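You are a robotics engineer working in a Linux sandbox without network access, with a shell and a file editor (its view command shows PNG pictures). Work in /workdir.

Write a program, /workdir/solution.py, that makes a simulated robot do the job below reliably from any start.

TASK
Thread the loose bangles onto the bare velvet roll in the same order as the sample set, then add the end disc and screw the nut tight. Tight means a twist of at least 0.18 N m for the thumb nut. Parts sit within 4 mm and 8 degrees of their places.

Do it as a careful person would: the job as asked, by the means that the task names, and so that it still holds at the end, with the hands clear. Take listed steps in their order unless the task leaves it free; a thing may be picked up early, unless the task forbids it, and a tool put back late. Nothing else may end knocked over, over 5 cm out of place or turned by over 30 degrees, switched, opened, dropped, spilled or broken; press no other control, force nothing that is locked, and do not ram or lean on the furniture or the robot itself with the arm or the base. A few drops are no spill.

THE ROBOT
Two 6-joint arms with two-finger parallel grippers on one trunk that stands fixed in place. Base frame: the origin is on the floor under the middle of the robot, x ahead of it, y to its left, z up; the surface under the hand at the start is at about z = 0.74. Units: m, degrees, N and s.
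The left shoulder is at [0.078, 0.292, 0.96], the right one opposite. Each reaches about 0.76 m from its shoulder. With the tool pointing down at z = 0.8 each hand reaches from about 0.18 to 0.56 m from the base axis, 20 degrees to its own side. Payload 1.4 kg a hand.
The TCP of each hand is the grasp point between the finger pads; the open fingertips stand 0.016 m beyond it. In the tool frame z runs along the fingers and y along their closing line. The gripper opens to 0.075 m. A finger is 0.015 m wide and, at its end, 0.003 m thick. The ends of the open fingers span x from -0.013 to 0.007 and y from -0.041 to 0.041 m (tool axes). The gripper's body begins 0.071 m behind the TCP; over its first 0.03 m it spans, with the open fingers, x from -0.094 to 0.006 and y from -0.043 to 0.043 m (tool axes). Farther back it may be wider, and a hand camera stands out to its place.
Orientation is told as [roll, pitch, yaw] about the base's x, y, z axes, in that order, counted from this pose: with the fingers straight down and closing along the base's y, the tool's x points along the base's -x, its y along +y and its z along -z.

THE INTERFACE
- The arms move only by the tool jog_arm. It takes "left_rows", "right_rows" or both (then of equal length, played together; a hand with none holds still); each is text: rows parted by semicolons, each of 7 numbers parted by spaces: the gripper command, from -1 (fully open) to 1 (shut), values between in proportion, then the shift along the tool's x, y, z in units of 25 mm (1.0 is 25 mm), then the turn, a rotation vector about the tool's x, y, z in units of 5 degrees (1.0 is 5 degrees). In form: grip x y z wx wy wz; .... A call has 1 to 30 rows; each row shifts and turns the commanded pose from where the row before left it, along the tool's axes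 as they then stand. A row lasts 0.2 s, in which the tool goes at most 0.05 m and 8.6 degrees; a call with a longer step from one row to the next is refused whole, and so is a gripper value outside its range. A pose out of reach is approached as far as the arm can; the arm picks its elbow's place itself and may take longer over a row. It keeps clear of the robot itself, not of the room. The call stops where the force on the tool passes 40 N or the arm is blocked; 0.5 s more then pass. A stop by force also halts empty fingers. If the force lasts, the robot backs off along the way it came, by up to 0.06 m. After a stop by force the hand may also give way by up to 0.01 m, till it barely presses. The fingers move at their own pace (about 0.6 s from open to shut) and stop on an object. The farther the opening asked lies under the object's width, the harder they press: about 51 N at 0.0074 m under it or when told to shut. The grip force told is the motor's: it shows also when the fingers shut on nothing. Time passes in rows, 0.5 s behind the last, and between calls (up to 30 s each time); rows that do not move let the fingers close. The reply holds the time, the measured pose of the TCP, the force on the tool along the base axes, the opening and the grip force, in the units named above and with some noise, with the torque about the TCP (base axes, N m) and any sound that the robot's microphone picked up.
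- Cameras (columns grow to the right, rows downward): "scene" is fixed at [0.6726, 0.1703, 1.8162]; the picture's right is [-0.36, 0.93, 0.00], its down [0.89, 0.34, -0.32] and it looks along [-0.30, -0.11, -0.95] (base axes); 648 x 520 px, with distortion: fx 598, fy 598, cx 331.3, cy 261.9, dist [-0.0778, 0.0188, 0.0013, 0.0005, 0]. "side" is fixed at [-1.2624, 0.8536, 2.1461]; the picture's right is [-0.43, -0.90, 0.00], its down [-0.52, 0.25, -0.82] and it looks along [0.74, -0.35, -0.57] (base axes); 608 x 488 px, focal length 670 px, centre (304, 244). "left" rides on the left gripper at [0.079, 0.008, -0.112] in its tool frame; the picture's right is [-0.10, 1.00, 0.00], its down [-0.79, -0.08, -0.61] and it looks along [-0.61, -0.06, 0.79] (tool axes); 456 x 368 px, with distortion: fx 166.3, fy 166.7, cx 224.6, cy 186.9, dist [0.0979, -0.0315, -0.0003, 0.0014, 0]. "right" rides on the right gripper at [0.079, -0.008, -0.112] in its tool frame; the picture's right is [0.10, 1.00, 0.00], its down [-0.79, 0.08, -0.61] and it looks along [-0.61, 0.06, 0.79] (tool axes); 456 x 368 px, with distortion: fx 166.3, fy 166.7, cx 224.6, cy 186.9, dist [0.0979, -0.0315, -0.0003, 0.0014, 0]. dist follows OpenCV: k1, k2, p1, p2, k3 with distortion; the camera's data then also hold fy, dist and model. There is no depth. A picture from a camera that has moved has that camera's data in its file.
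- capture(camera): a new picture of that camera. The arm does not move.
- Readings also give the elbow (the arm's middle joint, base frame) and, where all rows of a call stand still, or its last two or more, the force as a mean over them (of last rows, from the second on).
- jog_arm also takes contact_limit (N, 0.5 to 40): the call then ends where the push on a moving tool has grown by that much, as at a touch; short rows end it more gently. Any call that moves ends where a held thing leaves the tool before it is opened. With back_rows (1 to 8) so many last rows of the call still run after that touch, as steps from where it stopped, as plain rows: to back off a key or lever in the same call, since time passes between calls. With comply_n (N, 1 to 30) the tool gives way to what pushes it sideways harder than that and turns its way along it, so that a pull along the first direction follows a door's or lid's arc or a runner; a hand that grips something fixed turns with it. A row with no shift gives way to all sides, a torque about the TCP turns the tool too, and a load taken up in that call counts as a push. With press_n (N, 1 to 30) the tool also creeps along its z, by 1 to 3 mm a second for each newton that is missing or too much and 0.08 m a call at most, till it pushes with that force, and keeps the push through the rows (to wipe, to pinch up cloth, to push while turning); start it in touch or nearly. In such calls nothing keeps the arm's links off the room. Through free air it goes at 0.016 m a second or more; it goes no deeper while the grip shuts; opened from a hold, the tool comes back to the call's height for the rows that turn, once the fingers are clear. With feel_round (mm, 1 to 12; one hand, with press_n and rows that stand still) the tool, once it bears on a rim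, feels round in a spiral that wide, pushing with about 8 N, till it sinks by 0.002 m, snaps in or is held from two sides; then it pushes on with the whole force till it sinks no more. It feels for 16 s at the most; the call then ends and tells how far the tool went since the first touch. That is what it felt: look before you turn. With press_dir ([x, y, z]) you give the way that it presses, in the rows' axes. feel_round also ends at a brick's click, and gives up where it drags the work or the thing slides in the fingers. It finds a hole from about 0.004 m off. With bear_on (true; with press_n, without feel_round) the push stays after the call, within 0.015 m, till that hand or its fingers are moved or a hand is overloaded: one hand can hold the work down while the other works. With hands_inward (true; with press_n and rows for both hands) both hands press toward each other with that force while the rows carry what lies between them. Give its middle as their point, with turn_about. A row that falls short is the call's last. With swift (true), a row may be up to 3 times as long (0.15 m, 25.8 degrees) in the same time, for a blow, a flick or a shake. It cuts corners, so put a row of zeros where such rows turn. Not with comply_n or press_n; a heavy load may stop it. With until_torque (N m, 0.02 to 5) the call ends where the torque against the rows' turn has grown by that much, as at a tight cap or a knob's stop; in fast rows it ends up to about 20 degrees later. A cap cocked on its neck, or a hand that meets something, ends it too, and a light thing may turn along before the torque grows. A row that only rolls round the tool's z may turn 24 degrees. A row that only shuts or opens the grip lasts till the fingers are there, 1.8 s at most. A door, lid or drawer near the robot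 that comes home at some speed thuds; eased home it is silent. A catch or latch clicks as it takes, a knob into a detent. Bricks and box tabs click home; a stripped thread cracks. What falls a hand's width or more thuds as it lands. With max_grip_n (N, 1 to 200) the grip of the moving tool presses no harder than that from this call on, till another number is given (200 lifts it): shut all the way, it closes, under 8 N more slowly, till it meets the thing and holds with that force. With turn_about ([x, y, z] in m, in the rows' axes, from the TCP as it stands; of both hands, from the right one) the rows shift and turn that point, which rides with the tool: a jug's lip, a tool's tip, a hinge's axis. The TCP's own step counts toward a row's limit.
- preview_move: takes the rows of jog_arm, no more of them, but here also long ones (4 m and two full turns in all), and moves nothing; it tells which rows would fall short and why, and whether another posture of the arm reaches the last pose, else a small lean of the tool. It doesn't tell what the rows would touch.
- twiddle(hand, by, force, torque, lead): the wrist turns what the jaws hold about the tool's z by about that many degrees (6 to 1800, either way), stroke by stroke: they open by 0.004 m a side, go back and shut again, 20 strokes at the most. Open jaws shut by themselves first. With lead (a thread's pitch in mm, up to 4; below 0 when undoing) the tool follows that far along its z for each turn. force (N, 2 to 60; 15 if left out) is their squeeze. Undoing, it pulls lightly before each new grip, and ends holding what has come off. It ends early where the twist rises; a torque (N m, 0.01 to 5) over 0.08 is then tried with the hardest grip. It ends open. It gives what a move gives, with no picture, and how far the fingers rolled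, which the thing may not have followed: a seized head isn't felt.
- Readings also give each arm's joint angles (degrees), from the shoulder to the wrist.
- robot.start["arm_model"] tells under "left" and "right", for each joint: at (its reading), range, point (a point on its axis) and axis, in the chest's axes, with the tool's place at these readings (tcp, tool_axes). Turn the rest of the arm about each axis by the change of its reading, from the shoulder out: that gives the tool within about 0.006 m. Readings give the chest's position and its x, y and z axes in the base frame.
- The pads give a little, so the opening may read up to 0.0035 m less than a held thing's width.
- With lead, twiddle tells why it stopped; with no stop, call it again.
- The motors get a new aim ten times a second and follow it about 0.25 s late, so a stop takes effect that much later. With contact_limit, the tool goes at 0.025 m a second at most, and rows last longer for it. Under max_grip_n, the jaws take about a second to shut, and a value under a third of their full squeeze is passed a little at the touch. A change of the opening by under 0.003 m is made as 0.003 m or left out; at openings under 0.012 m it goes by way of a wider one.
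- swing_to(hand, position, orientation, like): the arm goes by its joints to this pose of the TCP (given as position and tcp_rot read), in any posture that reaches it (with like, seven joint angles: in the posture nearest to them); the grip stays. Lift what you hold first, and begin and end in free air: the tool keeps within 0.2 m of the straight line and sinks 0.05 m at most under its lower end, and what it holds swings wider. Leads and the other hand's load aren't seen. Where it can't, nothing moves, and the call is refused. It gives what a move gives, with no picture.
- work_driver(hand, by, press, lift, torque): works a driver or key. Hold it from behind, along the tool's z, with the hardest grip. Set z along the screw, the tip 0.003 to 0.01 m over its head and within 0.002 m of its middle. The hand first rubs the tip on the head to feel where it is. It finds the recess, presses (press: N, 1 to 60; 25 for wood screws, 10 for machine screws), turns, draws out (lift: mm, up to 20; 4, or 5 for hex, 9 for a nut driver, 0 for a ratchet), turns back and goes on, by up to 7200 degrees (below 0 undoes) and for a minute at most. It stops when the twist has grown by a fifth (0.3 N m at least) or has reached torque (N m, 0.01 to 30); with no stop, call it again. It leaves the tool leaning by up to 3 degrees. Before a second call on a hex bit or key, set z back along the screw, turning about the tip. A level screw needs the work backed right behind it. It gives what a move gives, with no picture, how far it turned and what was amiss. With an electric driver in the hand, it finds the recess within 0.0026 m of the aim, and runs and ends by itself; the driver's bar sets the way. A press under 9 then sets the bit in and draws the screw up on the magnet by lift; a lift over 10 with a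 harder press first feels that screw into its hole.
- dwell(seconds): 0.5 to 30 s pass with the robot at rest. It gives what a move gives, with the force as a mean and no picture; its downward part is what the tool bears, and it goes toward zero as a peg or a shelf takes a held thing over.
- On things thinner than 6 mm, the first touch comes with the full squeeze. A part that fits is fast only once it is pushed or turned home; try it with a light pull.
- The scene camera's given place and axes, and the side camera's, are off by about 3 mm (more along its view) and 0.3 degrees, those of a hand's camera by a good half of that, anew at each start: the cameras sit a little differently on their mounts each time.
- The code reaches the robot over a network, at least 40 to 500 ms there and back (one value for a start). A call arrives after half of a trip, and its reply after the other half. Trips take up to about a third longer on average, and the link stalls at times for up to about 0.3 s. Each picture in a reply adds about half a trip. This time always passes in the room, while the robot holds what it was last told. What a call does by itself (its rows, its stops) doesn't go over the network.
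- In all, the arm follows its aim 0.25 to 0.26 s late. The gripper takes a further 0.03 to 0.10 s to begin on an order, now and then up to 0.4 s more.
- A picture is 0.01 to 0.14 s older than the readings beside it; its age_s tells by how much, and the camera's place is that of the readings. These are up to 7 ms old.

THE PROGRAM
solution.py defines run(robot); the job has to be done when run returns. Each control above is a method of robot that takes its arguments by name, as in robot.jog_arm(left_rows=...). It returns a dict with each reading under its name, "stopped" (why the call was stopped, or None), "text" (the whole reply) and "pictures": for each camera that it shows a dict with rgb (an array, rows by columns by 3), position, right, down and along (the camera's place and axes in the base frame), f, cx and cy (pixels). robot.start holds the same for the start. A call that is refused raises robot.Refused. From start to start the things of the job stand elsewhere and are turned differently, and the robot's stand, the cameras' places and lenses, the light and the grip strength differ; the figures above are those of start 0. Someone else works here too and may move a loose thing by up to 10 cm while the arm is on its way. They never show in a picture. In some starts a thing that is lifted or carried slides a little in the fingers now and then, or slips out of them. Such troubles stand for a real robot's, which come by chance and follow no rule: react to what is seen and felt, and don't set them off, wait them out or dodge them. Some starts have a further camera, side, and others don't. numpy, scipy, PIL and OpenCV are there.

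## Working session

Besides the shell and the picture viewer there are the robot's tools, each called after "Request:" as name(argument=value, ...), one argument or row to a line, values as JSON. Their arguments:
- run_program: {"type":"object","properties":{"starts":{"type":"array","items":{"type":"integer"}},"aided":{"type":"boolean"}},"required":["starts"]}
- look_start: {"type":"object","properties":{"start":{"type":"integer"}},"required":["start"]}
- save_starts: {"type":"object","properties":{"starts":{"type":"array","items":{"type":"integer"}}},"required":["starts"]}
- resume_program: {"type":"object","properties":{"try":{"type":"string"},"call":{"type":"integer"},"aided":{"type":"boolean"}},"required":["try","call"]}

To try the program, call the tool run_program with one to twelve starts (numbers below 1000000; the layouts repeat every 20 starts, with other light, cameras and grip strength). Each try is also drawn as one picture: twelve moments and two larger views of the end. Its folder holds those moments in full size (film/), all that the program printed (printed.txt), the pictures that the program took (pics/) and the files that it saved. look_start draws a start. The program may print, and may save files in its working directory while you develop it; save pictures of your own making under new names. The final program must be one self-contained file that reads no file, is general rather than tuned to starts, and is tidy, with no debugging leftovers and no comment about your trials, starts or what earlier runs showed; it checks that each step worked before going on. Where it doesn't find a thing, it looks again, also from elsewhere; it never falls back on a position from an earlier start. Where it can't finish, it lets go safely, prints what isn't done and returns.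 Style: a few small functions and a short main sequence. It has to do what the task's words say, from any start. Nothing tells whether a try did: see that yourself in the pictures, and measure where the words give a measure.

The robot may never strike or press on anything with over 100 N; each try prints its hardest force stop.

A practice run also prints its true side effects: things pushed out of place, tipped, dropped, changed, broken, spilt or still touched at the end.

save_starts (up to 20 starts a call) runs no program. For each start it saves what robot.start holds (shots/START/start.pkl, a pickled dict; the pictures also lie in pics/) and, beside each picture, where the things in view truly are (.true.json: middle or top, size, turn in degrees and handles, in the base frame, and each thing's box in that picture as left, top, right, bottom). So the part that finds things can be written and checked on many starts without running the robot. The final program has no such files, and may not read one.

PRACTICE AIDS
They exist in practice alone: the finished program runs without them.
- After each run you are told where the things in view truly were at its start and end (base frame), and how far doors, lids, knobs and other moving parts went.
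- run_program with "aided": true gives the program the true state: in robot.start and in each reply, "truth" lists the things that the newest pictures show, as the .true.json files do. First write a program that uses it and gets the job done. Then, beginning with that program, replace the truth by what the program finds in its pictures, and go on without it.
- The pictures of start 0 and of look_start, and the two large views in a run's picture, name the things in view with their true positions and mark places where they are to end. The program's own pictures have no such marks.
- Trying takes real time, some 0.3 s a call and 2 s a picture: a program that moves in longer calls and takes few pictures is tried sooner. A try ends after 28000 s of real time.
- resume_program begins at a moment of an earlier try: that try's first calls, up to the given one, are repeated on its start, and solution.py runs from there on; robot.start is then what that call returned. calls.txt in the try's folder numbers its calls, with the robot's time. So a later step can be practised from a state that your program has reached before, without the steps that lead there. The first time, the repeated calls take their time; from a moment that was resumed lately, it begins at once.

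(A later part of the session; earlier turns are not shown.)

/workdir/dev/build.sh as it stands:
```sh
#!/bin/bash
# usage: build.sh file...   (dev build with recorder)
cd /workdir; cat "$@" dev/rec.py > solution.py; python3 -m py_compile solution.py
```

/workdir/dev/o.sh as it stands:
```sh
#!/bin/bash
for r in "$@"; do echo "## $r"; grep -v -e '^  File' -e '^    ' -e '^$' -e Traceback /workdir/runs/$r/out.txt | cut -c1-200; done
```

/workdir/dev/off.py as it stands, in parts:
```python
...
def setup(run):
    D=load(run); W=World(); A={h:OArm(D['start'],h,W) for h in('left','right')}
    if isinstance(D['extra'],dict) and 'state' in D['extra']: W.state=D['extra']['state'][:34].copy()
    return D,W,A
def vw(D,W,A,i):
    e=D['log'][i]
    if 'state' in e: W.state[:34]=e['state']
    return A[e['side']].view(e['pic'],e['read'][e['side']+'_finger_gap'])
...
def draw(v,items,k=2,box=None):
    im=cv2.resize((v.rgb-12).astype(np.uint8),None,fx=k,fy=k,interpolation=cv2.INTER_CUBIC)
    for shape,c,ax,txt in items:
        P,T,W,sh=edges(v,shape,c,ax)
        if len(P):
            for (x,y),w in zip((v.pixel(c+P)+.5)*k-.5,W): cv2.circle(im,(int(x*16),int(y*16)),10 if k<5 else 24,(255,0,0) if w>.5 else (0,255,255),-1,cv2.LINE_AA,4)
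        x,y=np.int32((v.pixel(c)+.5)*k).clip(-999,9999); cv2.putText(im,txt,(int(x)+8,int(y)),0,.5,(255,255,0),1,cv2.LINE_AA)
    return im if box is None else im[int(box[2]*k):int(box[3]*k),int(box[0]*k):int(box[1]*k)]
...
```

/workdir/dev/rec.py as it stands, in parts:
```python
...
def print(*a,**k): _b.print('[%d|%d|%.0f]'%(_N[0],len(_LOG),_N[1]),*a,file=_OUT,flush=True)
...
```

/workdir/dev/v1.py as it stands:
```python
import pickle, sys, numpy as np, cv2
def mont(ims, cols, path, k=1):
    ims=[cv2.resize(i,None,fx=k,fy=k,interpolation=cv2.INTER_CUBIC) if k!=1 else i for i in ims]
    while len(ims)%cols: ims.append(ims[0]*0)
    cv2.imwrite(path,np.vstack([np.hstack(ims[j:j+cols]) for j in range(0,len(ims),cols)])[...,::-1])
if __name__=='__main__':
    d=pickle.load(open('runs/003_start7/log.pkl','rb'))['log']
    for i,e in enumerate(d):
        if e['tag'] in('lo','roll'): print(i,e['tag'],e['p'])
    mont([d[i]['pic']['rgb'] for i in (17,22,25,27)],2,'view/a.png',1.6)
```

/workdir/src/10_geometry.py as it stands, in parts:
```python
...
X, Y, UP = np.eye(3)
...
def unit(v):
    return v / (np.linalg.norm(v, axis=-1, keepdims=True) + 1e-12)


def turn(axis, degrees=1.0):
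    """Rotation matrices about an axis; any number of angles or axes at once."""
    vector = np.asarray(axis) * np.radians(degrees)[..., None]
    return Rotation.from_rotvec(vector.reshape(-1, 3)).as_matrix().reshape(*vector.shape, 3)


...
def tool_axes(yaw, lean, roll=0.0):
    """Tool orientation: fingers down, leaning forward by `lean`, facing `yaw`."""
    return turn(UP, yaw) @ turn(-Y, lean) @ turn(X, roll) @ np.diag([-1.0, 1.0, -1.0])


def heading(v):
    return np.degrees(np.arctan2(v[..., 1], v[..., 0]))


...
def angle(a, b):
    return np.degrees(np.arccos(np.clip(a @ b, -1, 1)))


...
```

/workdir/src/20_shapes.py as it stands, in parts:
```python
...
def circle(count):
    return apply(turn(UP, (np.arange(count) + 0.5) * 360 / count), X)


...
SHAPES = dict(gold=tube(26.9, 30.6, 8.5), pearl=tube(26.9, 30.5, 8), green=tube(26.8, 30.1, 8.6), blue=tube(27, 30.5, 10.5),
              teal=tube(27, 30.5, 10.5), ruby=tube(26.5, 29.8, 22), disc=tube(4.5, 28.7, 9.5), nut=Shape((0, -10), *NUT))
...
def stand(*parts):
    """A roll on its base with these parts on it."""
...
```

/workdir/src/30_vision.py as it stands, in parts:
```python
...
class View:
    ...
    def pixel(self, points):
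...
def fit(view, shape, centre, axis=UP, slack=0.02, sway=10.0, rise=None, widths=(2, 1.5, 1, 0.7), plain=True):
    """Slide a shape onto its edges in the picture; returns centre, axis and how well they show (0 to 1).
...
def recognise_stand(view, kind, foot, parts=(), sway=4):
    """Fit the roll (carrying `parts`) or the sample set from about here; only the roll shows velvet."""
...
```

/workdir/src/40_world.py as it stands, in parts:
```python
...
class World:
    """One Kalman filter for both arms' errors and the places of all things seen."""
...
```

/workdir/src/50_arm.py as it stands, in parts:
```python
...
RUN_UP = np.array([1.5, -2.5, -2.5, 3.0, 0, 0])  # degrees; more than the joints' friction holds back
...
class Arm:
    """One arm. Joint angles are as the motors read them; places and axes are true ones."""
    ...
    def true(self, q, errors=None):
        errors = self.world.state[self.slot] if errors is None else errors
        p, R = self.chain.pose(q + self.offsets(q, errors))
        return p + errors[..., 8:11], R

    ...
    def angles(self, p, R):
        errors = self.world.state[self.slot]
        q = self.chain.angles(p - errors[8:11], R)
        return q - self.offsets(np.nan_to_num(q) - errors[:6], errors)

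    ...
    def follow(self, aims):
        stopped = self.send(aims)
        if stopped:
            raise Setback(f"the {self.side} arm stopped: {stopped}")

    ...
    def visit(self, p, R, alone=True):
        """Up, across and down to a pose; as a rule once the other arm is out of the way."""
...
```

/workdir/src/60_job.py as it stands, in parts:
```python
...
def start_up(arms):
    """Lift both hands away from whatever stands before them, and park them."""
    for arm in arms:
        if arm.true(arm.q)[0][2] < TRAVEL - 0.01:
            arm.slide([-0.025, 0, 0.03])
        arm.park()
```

```bash
cd /workdir; ls -t dev | head -60; for r in 008 009 010; do echo == $r; tail -n 40 runs/${r}_start0/out.txt 2>/dev/null | cut -c1-170 | head -24; done
```

```text
x_tol.py
sh.py
dbg.py
off.py
c3.py
c2.py
c1.py
rec.py
x_squeeze.py
o.sh
x_thread.py
b3.py
b2.py
x_survey.py
b1b.py
b1.py
a6.py
a7.py
a5.py
a4.py
a3.py
a2.py
oracle.py
a1.pkl
a1.py
x_fr.py
x_collect.py
build.sh
tk.py
lib2.py
out.sh
t6.py
t5.py
sheet.py
cal2.py
cal.py
t4.py
fit.py
det.py
t3.py
t2.py
vis.py
lib1.py
t1.py
kin.py
v1.py
lib0.py
crop.py
summ.py
mont.py
== 008
   step err [0.5 0.2 0.1] f [1.6 0.2 0.9]
   step err [-0.3  1.1 -1.2] f [0.  1.  0.2]
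   step err [-0.   0.9 -0.2] f [-1.6  0.7  1.1]
   step err [-0.4 -0.2  0.2] f [0.2 0.9 0.3]
shut 98.3 P [0.4205 0.3183 0.7689] lag [-2.3 -1.9 -4. ] f [0.4 1.1 0.3] [-0.16, 0.04, 0.61] tq [-0.03  0.   -0.02] gap 0.0576 24.6 []
up 100.0 P [0.4182 0.32   0.8034] lag [ 3.  -1.1  5.5] f [ 0.2 -0.3 -1. ] None tq [-0.01 -0.02 -0.01] gap 0.0576 24.5 []
in hand [ 0.0001 -0.0011  0.0127]
over 108.9 P [0.3737 0.0291 0.9601] lag [-0.2 -1.3  4.1] f [ 1.  -1.4  1.3] None tq [0.01 0.02 0.01] gap 0.0576 24.7 []
     truth [0.374, 0.028, 0.947] 72.0 1 roll [0.375, 0.025, 0.841] -90.0 0
   step err [-0.4  0.5 -0.5] f [ 2.  -1.1  1.2]
     truth [0.373, 0.027, 0.945] 72.0 1 roll [0.375, 0.025, 0.841] -90.0 0
   step err [-0.1 -0.1  4.4] f [ 0.   0.1 -1.1]
     truth [0.375, 0.025, 0.945] 72.0 1 roll [0.375, 0.025, 0.841] -90.0 0
   step err [-0.2  0.   3. ] f [ 0.4 -1.5  0.3]
     truth [0.375, 0.025, 0.94] 72.0 1 roll [0.375, 0.025, 0.841] -90.0 0
   step err [ 0.3 -0.2  1.5] f [-3.3  1.8 -1.5]
     truth [0.375, 0.025, 0.933] 72.0 1 roll [0.375, 0.025, 0.841] -90.0 0
   step err [ 0.2 -0.6  2.9] f [0.3 0.6 0.6]
     truth [0.376, 0.025, 0.927] 72.0 1 roll [0.375, 0.025, 0.841] -90.0 0
   step err [-0.2 -0.7 -0.5] f [-1.1  0.9  0.7]
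     truth [0.375, 0.025, 0.918] 72.0 1 roll [0.375, 0.025, 0.841] -90.0 0
open 120.1 P [0.3752 0.0257 0.9309] lag [-0.9 -0.5 -5.7] f [-1.4  0.3  0.8] [0.21, 0.14, 0.69] tq [0.01 0.01 0.01] gap 0.0746 0.0 []
     truth [0.375, 0.025, 0.918] 72.0 0 roll [0.375, 0.025, 0.841] -90.0 0
     truth [0.375, 0.025, 0.918] 72.0 0 roll [0.375, 0.025, 0.841] -90.0 0
== 009
     truth [0.375, 0.025, 0.942] -76.0 1 roll [0.375, 0.025, 0.841] -90.0 0
   step err [-0.4  0.2 -1.2] f [ 1.  -0.6  0.8]
     truth [0.375, 0.025, 0.94] -76.0 0 roll [0.375, 0.025, 0.841] -90.0 0
   step err [-0.1  0.4  0.7] f [ 1.6 -0.2  0.5]
     truth [0.375, 0.025, 0.94] -76.0 0 roll [0.375, 0.025, 0.841] -90.0 0
   step err [0.  0.2 2.5] f [ 1.9 -0.9  2.2]
     truth [0.375, 0.025, 0.94] -76.0 0 roll [0.375, 0.025, 0.841] -90.0 0
   step err [-0.3 -0.1  4.4] f [ 1.  -0.3  4.4]
     truth [0.375, 0.025, 0.94] -76.0 0 roll [0.375, 0.025, 0.841] -90.0 0
seated 162.2 P [0.3751 0.0265 0.9472] lag [-0.3  0.6 -8.1] f [ 1.  -0.3  4.4] None tq [-0.1   0.17 -0.01] gap 0.0275 30.2 []
turn 164.3 P [0.3753 0.0266 0.9472] lag [ 0.2  0.5 -7.8] f [-0.2 -0.4  5.9] None tq [-0.14  0.27  0.05] gap 0.0275 30.2 []
     truth [0.375, 0.025, 0.94] -95.0 0 roll [0.375, 0.025, 0.841] -90.0 0
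turn 166.7 P [0.3755 0.0266 0.947 ] lag [ 0.6  0.3 -7.4] f [0.8 1.3 1.5] None tq [-0.02  0.42  0.01] gap 0.0276 30.4 []
     truth [0.375, 0.025, 0.94] -115.0 0 roll [0.375, 0.025, 0.841] -90.0 0
turn 168.8 P [0.3768 0.0264 0.9469] lag [-0.1 -0.  -7.2] f [0.1 0.1 2.6] None tq [0.09 0.35 0.04] gap 0.0276 31.0 []
     truth [0.375, 0.025, 0.94] -135.0 0 roll [0.375, 0.025, 0.841] -90.0 0
open 170.5 P [0.3771 0.0264 0.9454] lag [-0.4 -0.  -5.7] f [-1.1  1.   0.1] [-1.21, 1.28, -0.46] tq [0.05 0.01 0.  ] gap 0.0396 0.1 []
     truth [0.375, 0.025, 0.94] -135.0 0 roll [0.375, 0.025, 0.841] -90.0 0
back 175.7 P [0.3738 0.0259 0.9443] lag [-0.7  0.2 -4.3] f [-0.9  2.  -0.6] None tq [-0.03  0.01  0.01] gap 0.0396 0.0 []
     truth [0.375, 0.025, 0.94] -135.0 0 roll [0.375, 0.025, 0.841] -90.0 0
shut 177.4 P [0.3738 0.0244 0.9444] lag [-0.7  1.7 -4.4] f [ 0.5 -0.5  0.7] [-0.48, 0.07, 0.13] tq [ 0.09  0.13 -0.01] gap 0.0274 29.7 []
     truth [0.375, 0.025, 0.94] -135.0 0 roll [0.375, 0.025, 0.841] -90.0 0
turn 182.2 P [0.3762 0.0271 0.9443] lag [ 0.2 -0.4 -4.2] f [-0.9  1.3  1.3] None tq [-0.02  0.37  0.04] gap 0.0275 30.3 []
     truth [0.375, 0.025, 0.94] 126.0 0 roll [0.375, 0.025, 0.841] -90.0 0
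== 010
     truth [0.376, 0.022, 0.935] 90.0 0 roll [0.377, 0.023, 0.841] -96.0 0
     truth end disc [0.377, 0.023, 0.918] -144.0 0 [0.913, 0.923] {}
     truth thumb nut [0.376, 0.022, 0.935] 90.0 0 [0.925, 0.945] {}
turn 347.6 P [0.378  0.0302 0.9461] lag [-2.3 -2.9 -0.3] f [-2.   1.9  0.3] None tq [-0.01  0.01  0.06] gap 0.0273 30.3 []
     truth [0.377, 0.023, 0.934] -12.0 0 roll [0.377, 0.023, 0.841] -96.0 0
     truth end disc [0.377, 0.024, 0.918] -137.0 0 [0.913, 0.923] {}
     truth thumb nut [0.377, 0.023, 0.934] -12.0 0 [0.924, 0.944] {}
turn 357.5 P [0.378  0.032  0.9465] lag [-2.4 -4.6 -0.7] f [-2.1  3.  -1.1] None tq [-0.01 -0.11  0.06] gap 0.0271 24.8 []
     truth [0.377, 0.023, 0.934] -109.0 0 roll [0.377, 0.023, 0.841] -96.0 0
     truth end disc [0.377, 0.024, 0.918] -133.0 0 [0.913, 0.923] {}
     truth thumb nut [0.377, 0.023, 0.934] -109.0 0 [0.924, 0.944] {}
turn 367.3 P [0.3764 0.0303 0.9475] lag [-0.9 -3.  -1.4] f [-0.2  2.1  0.4] None tq [ 0.03  0.25 -0.02] gap 0.0276 30.3 []
     truth [0.376, 0.022, 0.934] 153.0 0 roll [0.377, 0.023, 0.841] -97.0 0
     truth end disc [0.376, 0.023, 0.918] -134.0 0 [0.913, 0.924] {}
     truth thumb nut [0.376, 0.022, 0.934] 153.0 0 [0.924, 0.944] {}
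turn 377.4 P [0.3775 0.032  0.9474] lag [-2.  -4.5 -1.3] f [ 0.8  0.8 -1.4] None tq [0.04 0.15 0.03] gap 0.0271 25.3 []
     truth [0.377, 0.023, 0.933] 54.0 0 roll [0.377, 0.023, 0.841] -97.0 0
     truth end disc [0.377, 0.023, 0.918] -134.0 0 [0.913, 0.923] {}
     truth thumb nut [0.377, 0.023, 0.933] 54.0 0 [0.923, 0.943] {}
turn 387.1 P [0.3774 0.0317 0.9468] lag [-1.9 -4.2 -0.5] f [0.1 3.4 0.7] None tq [-0.04  0.07  0.09] gap 0.0269 24.8 []
     truth [0.377, 0.022, 0.933] -44.0 0 roll [0.377, 0.022, 0.841] -97.0 0
     truth end disc [0.377, 0.023, 0.918] -134.0 0 [0.913, 0.923] {}
     truth thumb nut [0.377, 0.022, 0.933] -44.0 0 [0.923, 0.943] {}
STOP stopped in row 13 (left hand): the held thing left the tool; the commanded pose is now the measured one
```

```bash
cd /workdir; cat > dev/x_settle.py <<'EOF'
def run(robot):
    world = World(); rng=np.random.default_rng(0)
    arms = [Arm(robot, side, world) for side in ("left", "right")]
    arms[0].other, arms[1].other = arms[::-1]
    start_up(arms)
    profs={'old':[1,1,.6,.3,.1,0,0],'lin2':[1,1,.5,0,0],'lin1':[1,1,0,0],'lin3':[1,1,.67,.33,0,0],'small':[.7,.7,0,0]}
    for arm,(p,yaw,lean) in ((arms[1],((.52,-.07,.99),27,26)),(arms[0],((.38,.05,.99),-36,16))):
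        p=np.array(p); R=tool_axes(yaw,lean); arm.visit(p,R); F=turn(UP,-yaw)
        for name,prof in profs.items():
            E=[];Q=[]
            for k in range(9):
                t=p+rng.normal(0,.0015,3); q=arm.angles(t,R); arm.follow(q+np.array(prof)[:,None]*RUN_UP)
                E.append(F@(arm.true(arm.q)[0]-t)*1000); Q.append(arm.q-q)
            E=np.array(E)[1:];Q=np.array(Q)[1:]
            print(arm.side,name,'mean',E.mean(0).round(1),'sd',E.std(0).round(2),'qmean',Q.mean(0).round(2),'qsd',Q.std(0).round(2))
        for k in range(3):
            p0=arm.true(arm.q)[0]; q0=arm.q; arm.follow([arm.aim+np.eye(6)[1]*1.3]); print('j2',(F@(arm.true(arm.q)[0]-p0)*1000).round(1),(arm.q-q0).round(2))
EOF
bash dev/build.sh src/*.py dev/x_settle.py dev/dbg.py
```

```text
(no output)
```

Request:
run_program(
  starts=[200,203],
)

```text
start 200: the program ran to its end; ended at 252 s after 106 calls; force stops 0; side effects: none; picture: runs/023_start200/film.png
truly, at the start (base frame, m): bare bangle roll middle [0.375, 0.025, 0.841], turned -90.0 degrees; gold chain bangle middle [0.238, -0.109, 0.756], turned -123.0 degrees; teal silk bangle middle [0.321, 0.429, 0.746], turned 128.0 degrees; pearl bangle middle [0.352, -0.334, 0.753], turned -178.0 degrees; blue silk bangle middle [0.268, 0.146, 0.757], turned -173.0 degrees; green silk bangle middle [0.345, -0.18, 0.756], turned -90.0 degrees; broad ruby bangle middle [0.498, 0.164, 0.762], turned 31.0 degrees; green silk bangle middle [0.245, 0.325, 0.756], turned -90.0 degrees; blue silk bangle middle [0.395, -0.076, 0.757], turned -2.0 degrees; pearl bangle middle [0.361, 0.165, 0.756], turned 161.0 degrees; teal silk bangle middle [0.245, -0.275, 0.757], turned -90.0 degrees; gold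 chain bangle middle [0.24, 0.245, 0.756], turned 98.0 degrees; end disc middle [0.424, 0.319, 0.756], turned 116.0 degrees; thumb nut middle [0.245, 0.025, 0.761], turned -90.0 degrees; sample bangle set middle [0.444, -0.19, 0.847], turned -90.0 degrees; bangle set board middle [0.345, 0.025, 0.745], turned -90.0 degrees
truly, at the end (base frame, m): bare bangle roll middle [0.375, 0.025, 0.841], turned -90.0 degrees; gold chain bangle middle [0.238, -0.109, 0.756], turned -123.0 degrees; teal silk bangle middle [0.321, 0.429, 0.746], turned 128.0 degrees; pearl bangle middle [0.352, -0.334, 0.753], turned -178.0 degrees; blue silk bangle middle [0.268, 0.146, 0.757], turned -173.0 degrees; green silk bangle middle [0.345, -0.18, 0.756], turned -90.0 degrees; broad ruby bangle middle [0.498, 0.164, 0.762], turned 31.0 degrees; green silk bangle middle [0.245, 0.325, 0.756], turned -90.0 degrees; blue silk bangle middle [0.395, -0.076, 0.757], turned -2.0 degrees; pearl bangle middle [0.361, 0.165, 0.756], turned 161.0 degrees; teal silk bangle middle [0.245, -0.275, 0.757], turned -90.0 degrees; gold chain bangle middle [0.24, 0.245, 0.756], turned 98.0 degrees; end disc middle [0.424, 0.319, 0.756], turned 116.0 degrees; thumb nut middle [0.245, 0.025, 0.761], turned -90.0 degrees; bangle set board middle [0.345, 0.025, 0.745], turned -90.0 degrees; sample bangle set middle [0.444, -0.19, 0.847], turned -90.0 degrees

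start 203: the program ran to its end; ended at 215 s after 105 calls; force stops 0; side effects: none; picture: runs/023_start203/film.png
truly, at the start (base frame, m): bare bangle roll middle [0.528, -0.065, 0.841], turned -89.0 degrees; gold chain bangle middle [0.377, -0.235, 0.756], turned 166.0 degrees; teal silk bangle middle [0.405, 0.323, 0.746], turned -72.0 degrees; pearl bangle middle [0.502, -0.365, 0.756], turned -89.0 degrees; blue silk bangle middle [0.359, -0.138, 0.757], turned -133.0 degrees; green silk bangle middle [0.501, -0.271, 0.756], turned -89.0 degrees; broad ruby bangle middle [0.587, 0.063, 0.763], turned 163.0 degrees; green silk bangle middle [0.393, 0.233, 0.756], turned -89.0 degrees; blue silk bangle middle [0.496, 0.05, 0.757], turned -3.0 degrees; pearl bangle middle [0.523, 0.164, 0.756], turned -52.0 degrees; teal silk bangle middle [0.349, -0.38, 0.755], turned 88.0 degrees; gold chain bangle middle [0.388, 0.057, 0.756], turned 98.0 degrees; end disc middle [0.576, 0.272, 0.756], turned -22.0 degrees; thumb nut middle [0.411, -0.025, 0.761], turned -116.0 degrees; bangle set board middle [0.498, -0.066, 0.745], turned -89.0 degrees; sample bangle set middle [0.6, -0.279, 0.847], turned -89.0 degrees
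truly, at the end (base frame, m): bare bangle roll middle [0.528, -0.065, 0.841], turned -89.0 degrees; gold chain bangle middle [0.377, -0.235, 0.756], turned 166.0 degrees; teal silk bangle middle [0.405, 0.323, 0.746], turned -72.0 degrees; pearl bangle middle [0.502, -0.365, 0.756], turned -89.0 degrees; blue silk bangle middle [0.359, -0.138, 0.757], turned -133.0 degrees; green silk bangle middle [0.501, -0.271, 0.756], turned -89.0 degrees; broad ruby bangle middle [0.587, 0.063, 0.763], turned 163.0 degrees; green silk bangle middle [0.393, 0.233, 0.756], turned -89.0 degrees; blue silk bangle middle [0.496, 0.05, 0.757], turned -3.0 degrees; pearl bangle middle [0.523, 0.164, 0.756], turned -52.0 degrees; teal silk bangle middle [0.349, -0.38, 0.755], turned 88.0 degrees; gold chain bangle middle [0.388, 0.057, 0.756], turned 98.0 degrees; end disc middle [0.576, 0.272, 0.756], turned -22.0 degrees; thumb nut middle [0.411, -0.025, 0.761], turned -116.0 degrees; bangle set board middle [0.498, -0.066, 0.745], turned -89.0 degrees; sample bangle set middle [0.6, -0.279, 0.847], turned -89.0 degrees
```

```bash
cd /workdir; dev/o.sh 023_start200 023_start203
```

```text
## 023_start200
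[15|0|51] right old mean [-1.8  2.   6.4] sd [0.34 0.67 1.71] qmean [ 0.24 -0.98  0.35  0.07 -0.03 -0.11] qsd [0.08 0.17 0.3  0.2  0.08 0.06]
[24|0|70] right lin2 mean [-2.   2.9  9.5] sd [0.58 0.55 1.75] qmean [ 0.31 -1.3   0.29  0.12  0.06 -0.08] qsd [0.06 0.31 0.52 0.31 0.06 0.07]
[33|0|90] right lin1 mean [-2.   2.2  6.7] sd [0.68 0.54 2.76] qmean [ 0.24 -1.22  0.74 -0.16  0.05 -0.12] qsd [0.05 0.47 0.57 0.37 0.13 0.08]
[42|0|110] right lin3 mean [-1.9  1.8  6.6] sd [0.23 0.96 2.78] qmean [ 0.18 -1.04  0.44  0.02  0.08 -0.07] qsd [0.12 0.2  0.53 0.37 0.11 0.09]
[51|0|127] right small mean [-1.5  2.   5.7] sd [0.65 0.72 1.69] qmean [ 0.19 -0.86  0.32  0.04  0.11 -0.12] qsd [0.09 0.32 0.56 0.43 0.08 0.09]
[52|0|128] j2 [  0.8  -0.1 -13.9] [-0.    1.33  0.54 -0.37 -0.01 -0.01]
[53|0|130] j2 [ 0.2  0.2 -9.1] [ 0.03  1.31 -0.5   0.39 -0.02  0.02]
[54|0|131] j2 [  0.9  -0.1 -11.1] [-0.01  1.69 -0.74  0.35 -0.05  0.08]
[67|0|174] left old mean [-0.9  1.5  5.8] sd [0.43 0.29 0.91] qmean [ 0.19 -0.66 -0.33  0.43  0.06 -0.05] qsd [0.07 0.24 0.32 0.24 0.1  0.08]
[76|0|193] left lin2 mean [-0.7  1.5  7.7] sd [0.5  0.35 0.95] qmean [ 0.14 -0.89 -0.39  0.38  0.18 -0.13] qsd [0.05 0.22 0.36 0.24 0.07 0.08]
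[85|0|212] left lin1 mean [-0.5  1.9  8. ] sd [0.45 0.51 0.9 ] qmean [ 0.16 -1.   -0.29  0.25  0.27 -0.09] qsd [0.06 0.19 0.24 0.16 0.07 0.12]
[94|0|233] left lin3 mean [-0.8  1.3  6.6] sd [0.43 0.43 1.07] qmean [ 0.16 -0.74 -0.36  0.41  0.09 -0.11] qsd [0.08 0.28 0.22 0.15 0.13 0.08]
[103|0|249] left small mean [-0.1  2.   7.5] sd [0.45 0.45 1.53] qmean [ 0.25 -0.69 -0.65  0.49  0.11 -0.13] qsd [0.07 0.19 0.29 0.21 0.06 0.13]
[104|0|250] j2 [  0.1  -0.9 -11.7] [-0.19  1.48  0.36 -0.14  0.16 -0.1 ]
[105|0|251] j2 [ 0.1 -0.4 -7.2] [-0.05  0.8   0.4  -0.3  -0.02 -0.05]
[106|0|252] j2 [  0.6  -0.1 -10.5] [-0.02  1.66 -0.16  0.1   0.02  0.06]
[106|0|252] cpu 0.330926046
## 023_start203
[14|0|42] right old mean [-0.9  1.2  6. ] sd [0.37 0.89 1.61] qmean [ 0.14 -1.04  0.61 -0.32 -0.02  0.05] qsd [0.1  0.24 0.51 0.3  0.06 0.07]
[23|0|58] right lin2 mean [-1.7  1.9  6.7] sd [0.75 0.69 2.22] qmean [ 0.19 -1.18  0.7  -0.21  0.06  0.02] qsd [0.07 0.53 0.99 0.63 0.07 0.07]
[32|0|74] right lin1 mean [-1.6  1.6  7.6] sd [0.52 1.14 3.09] qmean [ 0.17 -1.37  0.88 -0.39  0.    0.01] qsd [0.13 0.35 0.49 0.27 0.13 0.1 ]
[41|0|92] right lin3 mean [-1.3  1.6  6.4] sd [0.98 0.66 1.58] qmean [ 0.15 -1.29  0.99 -0.52  0.08  0.01] qsd [0.08 0.17 0.35 0.24 0.08 0.08]
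[50|0|106] right small mean [-0.8  2.2  6.9] sd [0.65 0.71 1.54] qmean [ 0.21 -0.97  0.31 -0.15  0.08  0.05] qsd [0.09 0.69 1.15 0.76 0.07 0.08]
[51|0|107] j2 [ -0.1  -0.  -12.2] [ 0.    1.16  0.42 -0.09 -0.05  0.09]
[52|0|108] j2 [  0.  -1. -13.] [-0.08  1.27  0.41 -0.19 -0.07 -0.08]
[53|0|109] j2 [ 0.1 -0.  -7.2] [ 0.    1.2  -0.7   0.51 -0.04  0.09]
[66|0|148] left old mean [-1.4  0.8  5.7] sd [0.65 0.37 1.13] qmean [ 0.15 -0.97  0.16  0.06 -0.07 -0.07] qsd [0.05 0.25 0.31 0.26 0.07 0.1 ]
[75|0|164] left lin2 mean [-0.9  1.8  8. ] sd [0.38 1.   0.94] qmean [ 0.23 -0.97 -0.34  0.38  0.06 -0.08] qsd [0.14 0.16 0.25 0.2  0.04 0.13]
[84|0|181] left lin1 mean [-0.8  2.2  5.9] sd [0.56 0.93 1.37] qmean [ 0.26 -0.84 -0.06  0.15  0.09 -0.02] qsd [0.13 0.3  0.3  0.2  0.07 0.15]
[93|0|199] left lin3 mean [-0.9  1.5  5.8] sd [0.48 0.92 0.73] qmean [ 0.21 -0.84 -0.05  0.15  0.03 -0.13] qsd [0.13 0.21 0.28 0.18 0.09 0.06]
[102|0|212] left small mean [-0.4  1.8  5.1] sd [0.51 0.7  1.52] qmean [ 0.27 -0.72 -0.07  0.07 -0.01 -0.09] qsd [0.08 0.17 0.33 0.22 0.08 0.09]
[103|0|213] j2 [ 0.1 -0.9 -9.9] [-0.11  1.21  0.37 -0.19 -0.02 -0.12]
[104|0|214] j2 [  0.6  -0.  -11.3] [-0.06  1.39  0.43 -0.42  0.14  0.03]
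[105|0|215] j2 [ 0.3 -0.4 -9. ] [-0.03  1.42 -0.14  0.12 -0.05 -0.04]
[105|0|215] cpu 0.315846552
```

```bash
cd /workdir; dev/o.sh 022_start200 | tail -14; grep -h "held " runs/0{19,20,21,22}_*/out.txt | cut -c1-120 | head -60; sed -n 1,400p runs/022_start200/calls.txt | tail -22 | cut -c1-150
```

```text
[115|42|345]   low (-0.2 +0.3 -0.2) TRUE(+0.0 +0.0 +1.0) 3/0 own-1.2 q0.75/0.82/0.66 q0.73 in(+1.2 -0.4 +8.6) L18.7/-0 g57.0 m(+0.0 +0.0 +0.6)
[117|43|348] RESULT [0.376, 0.025, 0.789] 0 [0.375, 0.025, 0.841]
[120|44|351] read roll q0.69 gold teal
[120|44|351] ===== pearl (0, 0)
[125|45|371] inspect left pearl [0.362 0.16  0.753] tilt 0 pearl q0.53 d (-2.5 +1.5 +3.3) tilt 3 T(+1.3 -4.6 -3.5) tilt 0 
[128|46|378] track left pearl [0.362 0.16  0.753] tilt 0 pearl q0.54 d (-2.7 -0.0 +3.7) tilt 2 T(+1.3 -4.6 -3.5) tilt 0 m(+1.7 +0.3 -1.8)
[130|47|381] track left pearl [0.361 0.16  0.754] tilt 0 pearl q0.50 d (-1.0 +0.4 +1.0) tilt 2 T(+0.5 -5.3 -2.2) tilt 0 m(+0.6 -1.2 +0.2)
[132|48|384] track left pearl [0.361 0.16  0.754] tilt 0 pearl q0.58 d (-0.4 -0.1 +0.6) tilt 2 T(+0.2 -5.3 -2.0) tilt 0 m(-1.0 -0.0 +0.0)
[132|48|384] grip miss (-0.8 +0.5 -0.3)
[137|49|392] held pearl q0.61 in(-0.1 -0.8 +13.7) L16.7/0 g58.4 T(+1.9 -5.4 -1.6) tilt 1
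[137|49|392] watch 8.653 -41.69 45.263 0.16
[143|51|412] held pearl q0.20 in(-4.9 -0.8 +11.8) L30.0/7 g58.0 T(+27.5 -152.3 +198.9) tilt 0
<run_path>.Setback: the pearl part is not in the fingers
[143|51|412] cpu 54.967345772
[66|21|226] STOPPED stopped in row 2 (left hand): the held thing left the tool; the commanded pose is now the measured o
[69|22|229] STOPPED stopped in row 2 (left hand): the held thing left the tool; the commanded pose is now the measured o
[72|23|232] STOPPED stopped in row 2 (left hand): the held thing left the tool; the commanded pose is now the measured o
[75|24|236] STOPPED stopped in row 2 (left hand): the held thing left the tool; the commanded pose is now the measured o
[78|25|239] STOPPED stopped in row 2 (left hand): the held thing left the tool; the commanded pose is now the measured o
[82|27|243] STOPPED stopped in row 2 (left hand): the held thing left the tool; the commanded pose is now the measured o
[109|34|286] STOPPED stopped in row 2 (left hand): the held thing left the tool; the commanded pose is now the measured 
[112|35|289] STOPPED stopped in row 1 (left hand): the held thing left the tool; the commanded pose is now the measured 
[115|36|293] STOPPED stopped in row 1 (left hand): the held thing left the tool; the commanded pose is now the measured 
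[118|37|296] STOPPED stopped in row 1 (left hand): the held thing left the tool; the commanded pose is now the measured 
[122|39|300] STOPPED stopped in row 1 (left hand): the held thing left the tool; the commanded pose is now the measured 
[148|45|351] STOPPED stopped in row 1 (left hand): the held thing left the tool; the commanded pose is now the measured 
[154|47|358] STOPPED stopped in row 1 (left hand): the held thing left the tool; the commanded pose is now the measured 
[157|48|362] STOPPED stopped in row 1 (left hand): the held thing left the tool; the commanded pose is now the measured 
[160|49|365] STOPPED stopped in row 1 (left hand): the held thing left the tool; the commanded pose is now the measured 
[164|51|369] STOPPED stopped in row 1 (left hand): the held thing left the tool; the commanded pose is now the measured 
[191|57|424] STOPPED stopped in row 2 (right hand): the held thing left the tool; the commanded pose is now the measured
[194|58|427] STOPPED stopped in row 2 (right hand): the held thing left the tool; the commanded pose is now the measured
[197|59|431] STOPPED stopped in row 2 (right hand): the held thing left the tool; the commanded pose is now the measured
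[200|60|434] STOPPED stopped in row 2 (right hand): the held thing left the tool; the commanded pose is now the measured
[203|61|438] STOPPED stopped in row 2 (right hand): the held thing left the tool; the commanded pose is now the measured
[207|63|442] STOPPED stopped in row 2 (right hand): the held thing left the tool; the commanded pose is now the measured
[239|71|499] STOPPED stopped in row 2 (left hand): the held thing left the tool; the commanded pose is now the measured 
[242|72|503] STOPPED stopped in row 2 (left hand): the held thing left the tool; the commanded pose is now the measured 
[245|73|506] STOPPED stopped in row 2 (left hand): the held thing left the tool; the commanded pose is now the measured 
[249|75|510] STOPPED stopped in row 2 (left hand): the held thing left the tool; the commanded pose is now the measured 
[79|27|200] STOPPED stopped in row 2 (right hand): the held thing left the tool; the commanded pose is now the measured 
[124|40|267] STOPPED stopped in row 2 (left hand): the held thing left the tool; the commanded pose is now the measured 
[150|46|306] STOPPED stopped in row 2 (right hand): the held thing left the tool; the commanded pose is now the measured
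[153|47|309] STOPPED stopped in row 2 (right hand): the held thing left the tool; the commanded pose is now the measured
[230|70|396] STOPPED stopped in row 2 (right hand): the held thing left the tool; the commanded pose is now the measured
[106|33|248] STOPPED stopped in row 2 (left hand): the held thing left the tool; the commanded pose is now the measured 
[122|39|261] STOPPED stopped in row 2 (left hand): the held thing left the tool; the commanded pose is now the measured 
[148|45|300] STOPPED stopped in row 2 (right hand): the held thing left the tool; the commanded pose is now the measured
[151|46|302] STOPPED stopped in row 2 (right hand): the held thing left the tool; the commanded pose is now the measured
[287|87|460] STOPPED stopped in row 2 (left hand): the held thing left the tool; the commanded pose is now the measured 
[66|22|224] held green q0.60 in (-1.3 +0.1 +4.1) lean 18.1 gap 57.0 F1.0 T(+1.9 -13.6 +8.9) tilt 1
[85|30|255] STOPPED stopped in row 6 (left hand): the held thing left the tool; the commanded pose is now the measured o
[103|38|274] STOPPED stopped in row 5 (left hand): the held thing left the tool; the commanded pose is now the measured 
[120|46|295] held green q0.10 in (-4.2 -0.3 -2.0) lean 51.8 gap 57.5 F3.6 T(+1.5 -2.0 -6.6) tilt 19
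[63|22|184] held green q0.78 in (+2.2 +0.7 +14.3) lean 32.5 gap 57.2 F1.7 T(-2.4 -0.3 +1.3) tilt 1
[114|46|222] held green q0.29 in (+2.9 +0.3 +7.0) lean 50.9 gap 57.2 F1.9 T(-0.4 +0.4 -7.4) tilt 8
[66|22|230] held gold q0.71 in (+0.8 -0.6 +11.9) lean 15.4 gap 58.6 F2.8 T(+1.4 -6.3 +0.3) tilt 1
[60|20|188] STOPPED stopped in row 2 (right hand): the held thing left the tool; the commanded pose is now the measured 
[64|22|191] held gold q0.73 in (+2.8 +0.8 +12.1) lean 24.5 gap 57.6 F4.0 T(-3.6 +1.0 +1.6) tilt 1
[66|21|235] held gold q0.65 in(+1.4 -0.8 +11.7) L12.3/0 g57.2 T(+1.0 -7.1 +1.5) tilt 1
[97|33|308] STOPPED stopped in row 2 (left hand): the held thing left the tool; the commanded pose is now the measured o
[100|34|311] held teal q0.75 in(+0.8 -0.4 +9.7) L17.9/0 g57.0 T(-0.5 -4.5 +0.6) tilt 1
[137|49|392] held pearl q0.61 in(-0.1 -0.8 +13.7) L16.7/0 g58.4 T(+1.9 -5.4 -1.6) tilt 1
[143|51|412] held pearl q0.20 in(-4.9 -0.8 +11.8) L30.0/7 g58.0 T(+27.5 -152.3 +198.9) tilt 0
[60|20|188] STOPPED stopped in row 2 (right hand): the held thing left the tool; the commanded pose is now the measured 
[63|21|190] held gold q0.75 in(+3.4 +0.8 +12.1) L24.7/-0 g57.6 T(-2.5 +0.3 +2.0) tilt 1
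[114|45|272] STOPPED stopped in row 2 (right hand): the held thing left the tool; the commanded pose is now the measured
[117|46|276] held teal q0.78 in(+1.4 +0.7 +15.4) L27.3/2 g58.4 T(-1.2 +0.7 +0.8) tilt 13
[165|68|354] STOPPED stopped in row 2 (right hand): the held thing left the tool; the commanded pose is now the measured
[168|69|356] held pearl q0.59 in(+0.9 +0.8 +13.3) L24.7/-0 g57.6 T(-2.7 +1.1 +0.4) tilt 1
122 361.8 s jog_arm
123 368.6 s jog_arm
124 370.9 s jog_arm
125 371.3 s capture
126 376.1 s jog_arm
127 378.4 s jog_arm
128 378.7 s capture
129 381.3 s jog_arm
130 381.6 s capture
131 384.3 s jog_arm
132 384.7 s capture
133 386.6 s jog_arm
134 387.9 s jog_arm
135 389.9 s jog_arm
136 391.5 s jog_arm
137 391.9 s capture
138 399.0 s jog_arm
139 401.4 s jog_arm
140 408.3 s jog_arm
141 412.1 s jog_arm
142 412.6 s capture
143 413.2 s capture
```

```bash
cd /workdir
grep -n "RESULT" runs/02[012]_*/out.txt | cut -c1-140
cat > dev/d1.py <<'EOF'
from off import *
D,W,A=setup('022_start203'); ims=[]
for i,kind in((89,'pearl'),(63,'teal'),(62,'teal')):
    e=D['log'][i]; W.stack=e['stack']; v=vw(D,W,A,i); foot=e['stands']['roll']; v.screens=[]
    s=recognise_stand(v,'roll',foot,W.stack,sway=1); print(s)
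    v.screens=[(stand(),s.centre,s.axis)]; t=time.time()
    F=[fit(v,SHAPES[kind],s.centre+.147*s.axis,unit(s.axis+.3*w),slack=.003,sway=8) for w in circle(6)]
    for c,a,q in F: print('  ',((c-s.centre)*1000).round(1),'tilt %.0f dir %.0f q %.2f'%(angle(a,UP),heading(a),q))
    print(time.time()-t); c,a,q=max(F,key=lambda f:f[2]); x,y=v.pixel(c).astype(int); ims.append(draw(v,[(SHAPES[kind],c,a,'')],4,(x-60,x+60,y-50,y+70)))
mont(ims,3,'view/a.png')
EOF
rm -f view/*.png; python3 dev/d1.py
```

```text
runs/021_start203/out.txt:17:[80|29|216] RESULT [0.52, -0.068, 0.9] 41 [0.528, -0.065, 0.841]
runs/022_start200/out.txt:12:[79|28|264] RESULT [0.374, 0.025, 0.778] 0 [0.375, 0.025, 0.841]
runs/022_start200/out.txt:27:[117|43|348] RESULT [0.376, 0.025, 0.789] 0 [0.375, 0.025, 0.841]
runs/022_start203/out.txt:20:[95|40|233] RESULT [0.528, -0.065, 0.778] 0 [0.528, -0.065, 0.841]
runs/022_start203/out.txt:39:[147|63|319] RESULT [0.527, -0.066, 0.789] 0 [0.528, -0.065, 0.841]
runs/022_start203/out.txt:60:[203|90|401] RESULT [0.528, -0.064, 0.898] 19 [0.528, -0.065, 0.841]
Sight(kind='roll', centre=array([ 0.526 , -0.0643,  0.7535]), axis=array([ 0.0145, -0.0022,  0.9999]), quality=np.float64(0.5678268609434112))
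   [  0.1   1.9 143.7] tilt 18 dir 57 q 0.69
   [  0.6   1.6 144.8] tilt 19 dir 68 q 0.70
   [  1.    1.7 144.5] tilt 16 dir 74 q 0.68
   [  1.    1.8 143.8] tilt 13 dir 69 q 0.68
   [ -0.    0.1 144.4] tilt 7 dir -34 q 0.34
   [  2.3   0.1 145. ] tilt 15 dir -4 q 0.40
0.07988095283508301
Sight(kind='roll', centre=array([ 0.527 , -0.0666,  0.7507]), axis=array([0.0102, 0.0033, 0.9999]), quality=np.float64(0.6564738749381671))
   [ -0.5   2.  142.7] tilt 28 dir 40 q 0.37
   [ -1.6   0.6 142.8] tilt 31 dir 88 q 0.39
   [ -2.8   0.9 140.5] tilt 17 dir 142 q 0.36
   [ -3.4  -0.1 143.6] tilt 8 dir -100 q 0.37
   [ -2.7  -2.2 147.9] tilt 25 dir -70 q 0.53
   [ -2.7  -2.  147.7] tilt 26 dir -68 q 0.54
0.08312177658081055
Sight(kind='roll', centre=array([ 0.5265, -0.0664,  0.7514]), axis=array([0.0109, 0.0022, 0.9999]), quality=np.float64(0.6175687003429834))
   [  0.1   1.9 141.9] tilt 34 dir 7 q 0.37
   [ -2.4   1.1 142.1] tilt 17 dir 69 q 0.31
   [ -2.6   0.6 141.3] tilt 13 dir 128 q 0.31
   [ -2.1  -0.1 141.9] tilt 7 dir -127 q 0.35
   [ -2.6  -1.7 146.6] tilt 24 dir -66 q 0.50
   [ -3.3   0.1 143.3] tilt 26 dir -46 q 0.49
0.08202838897705078
```

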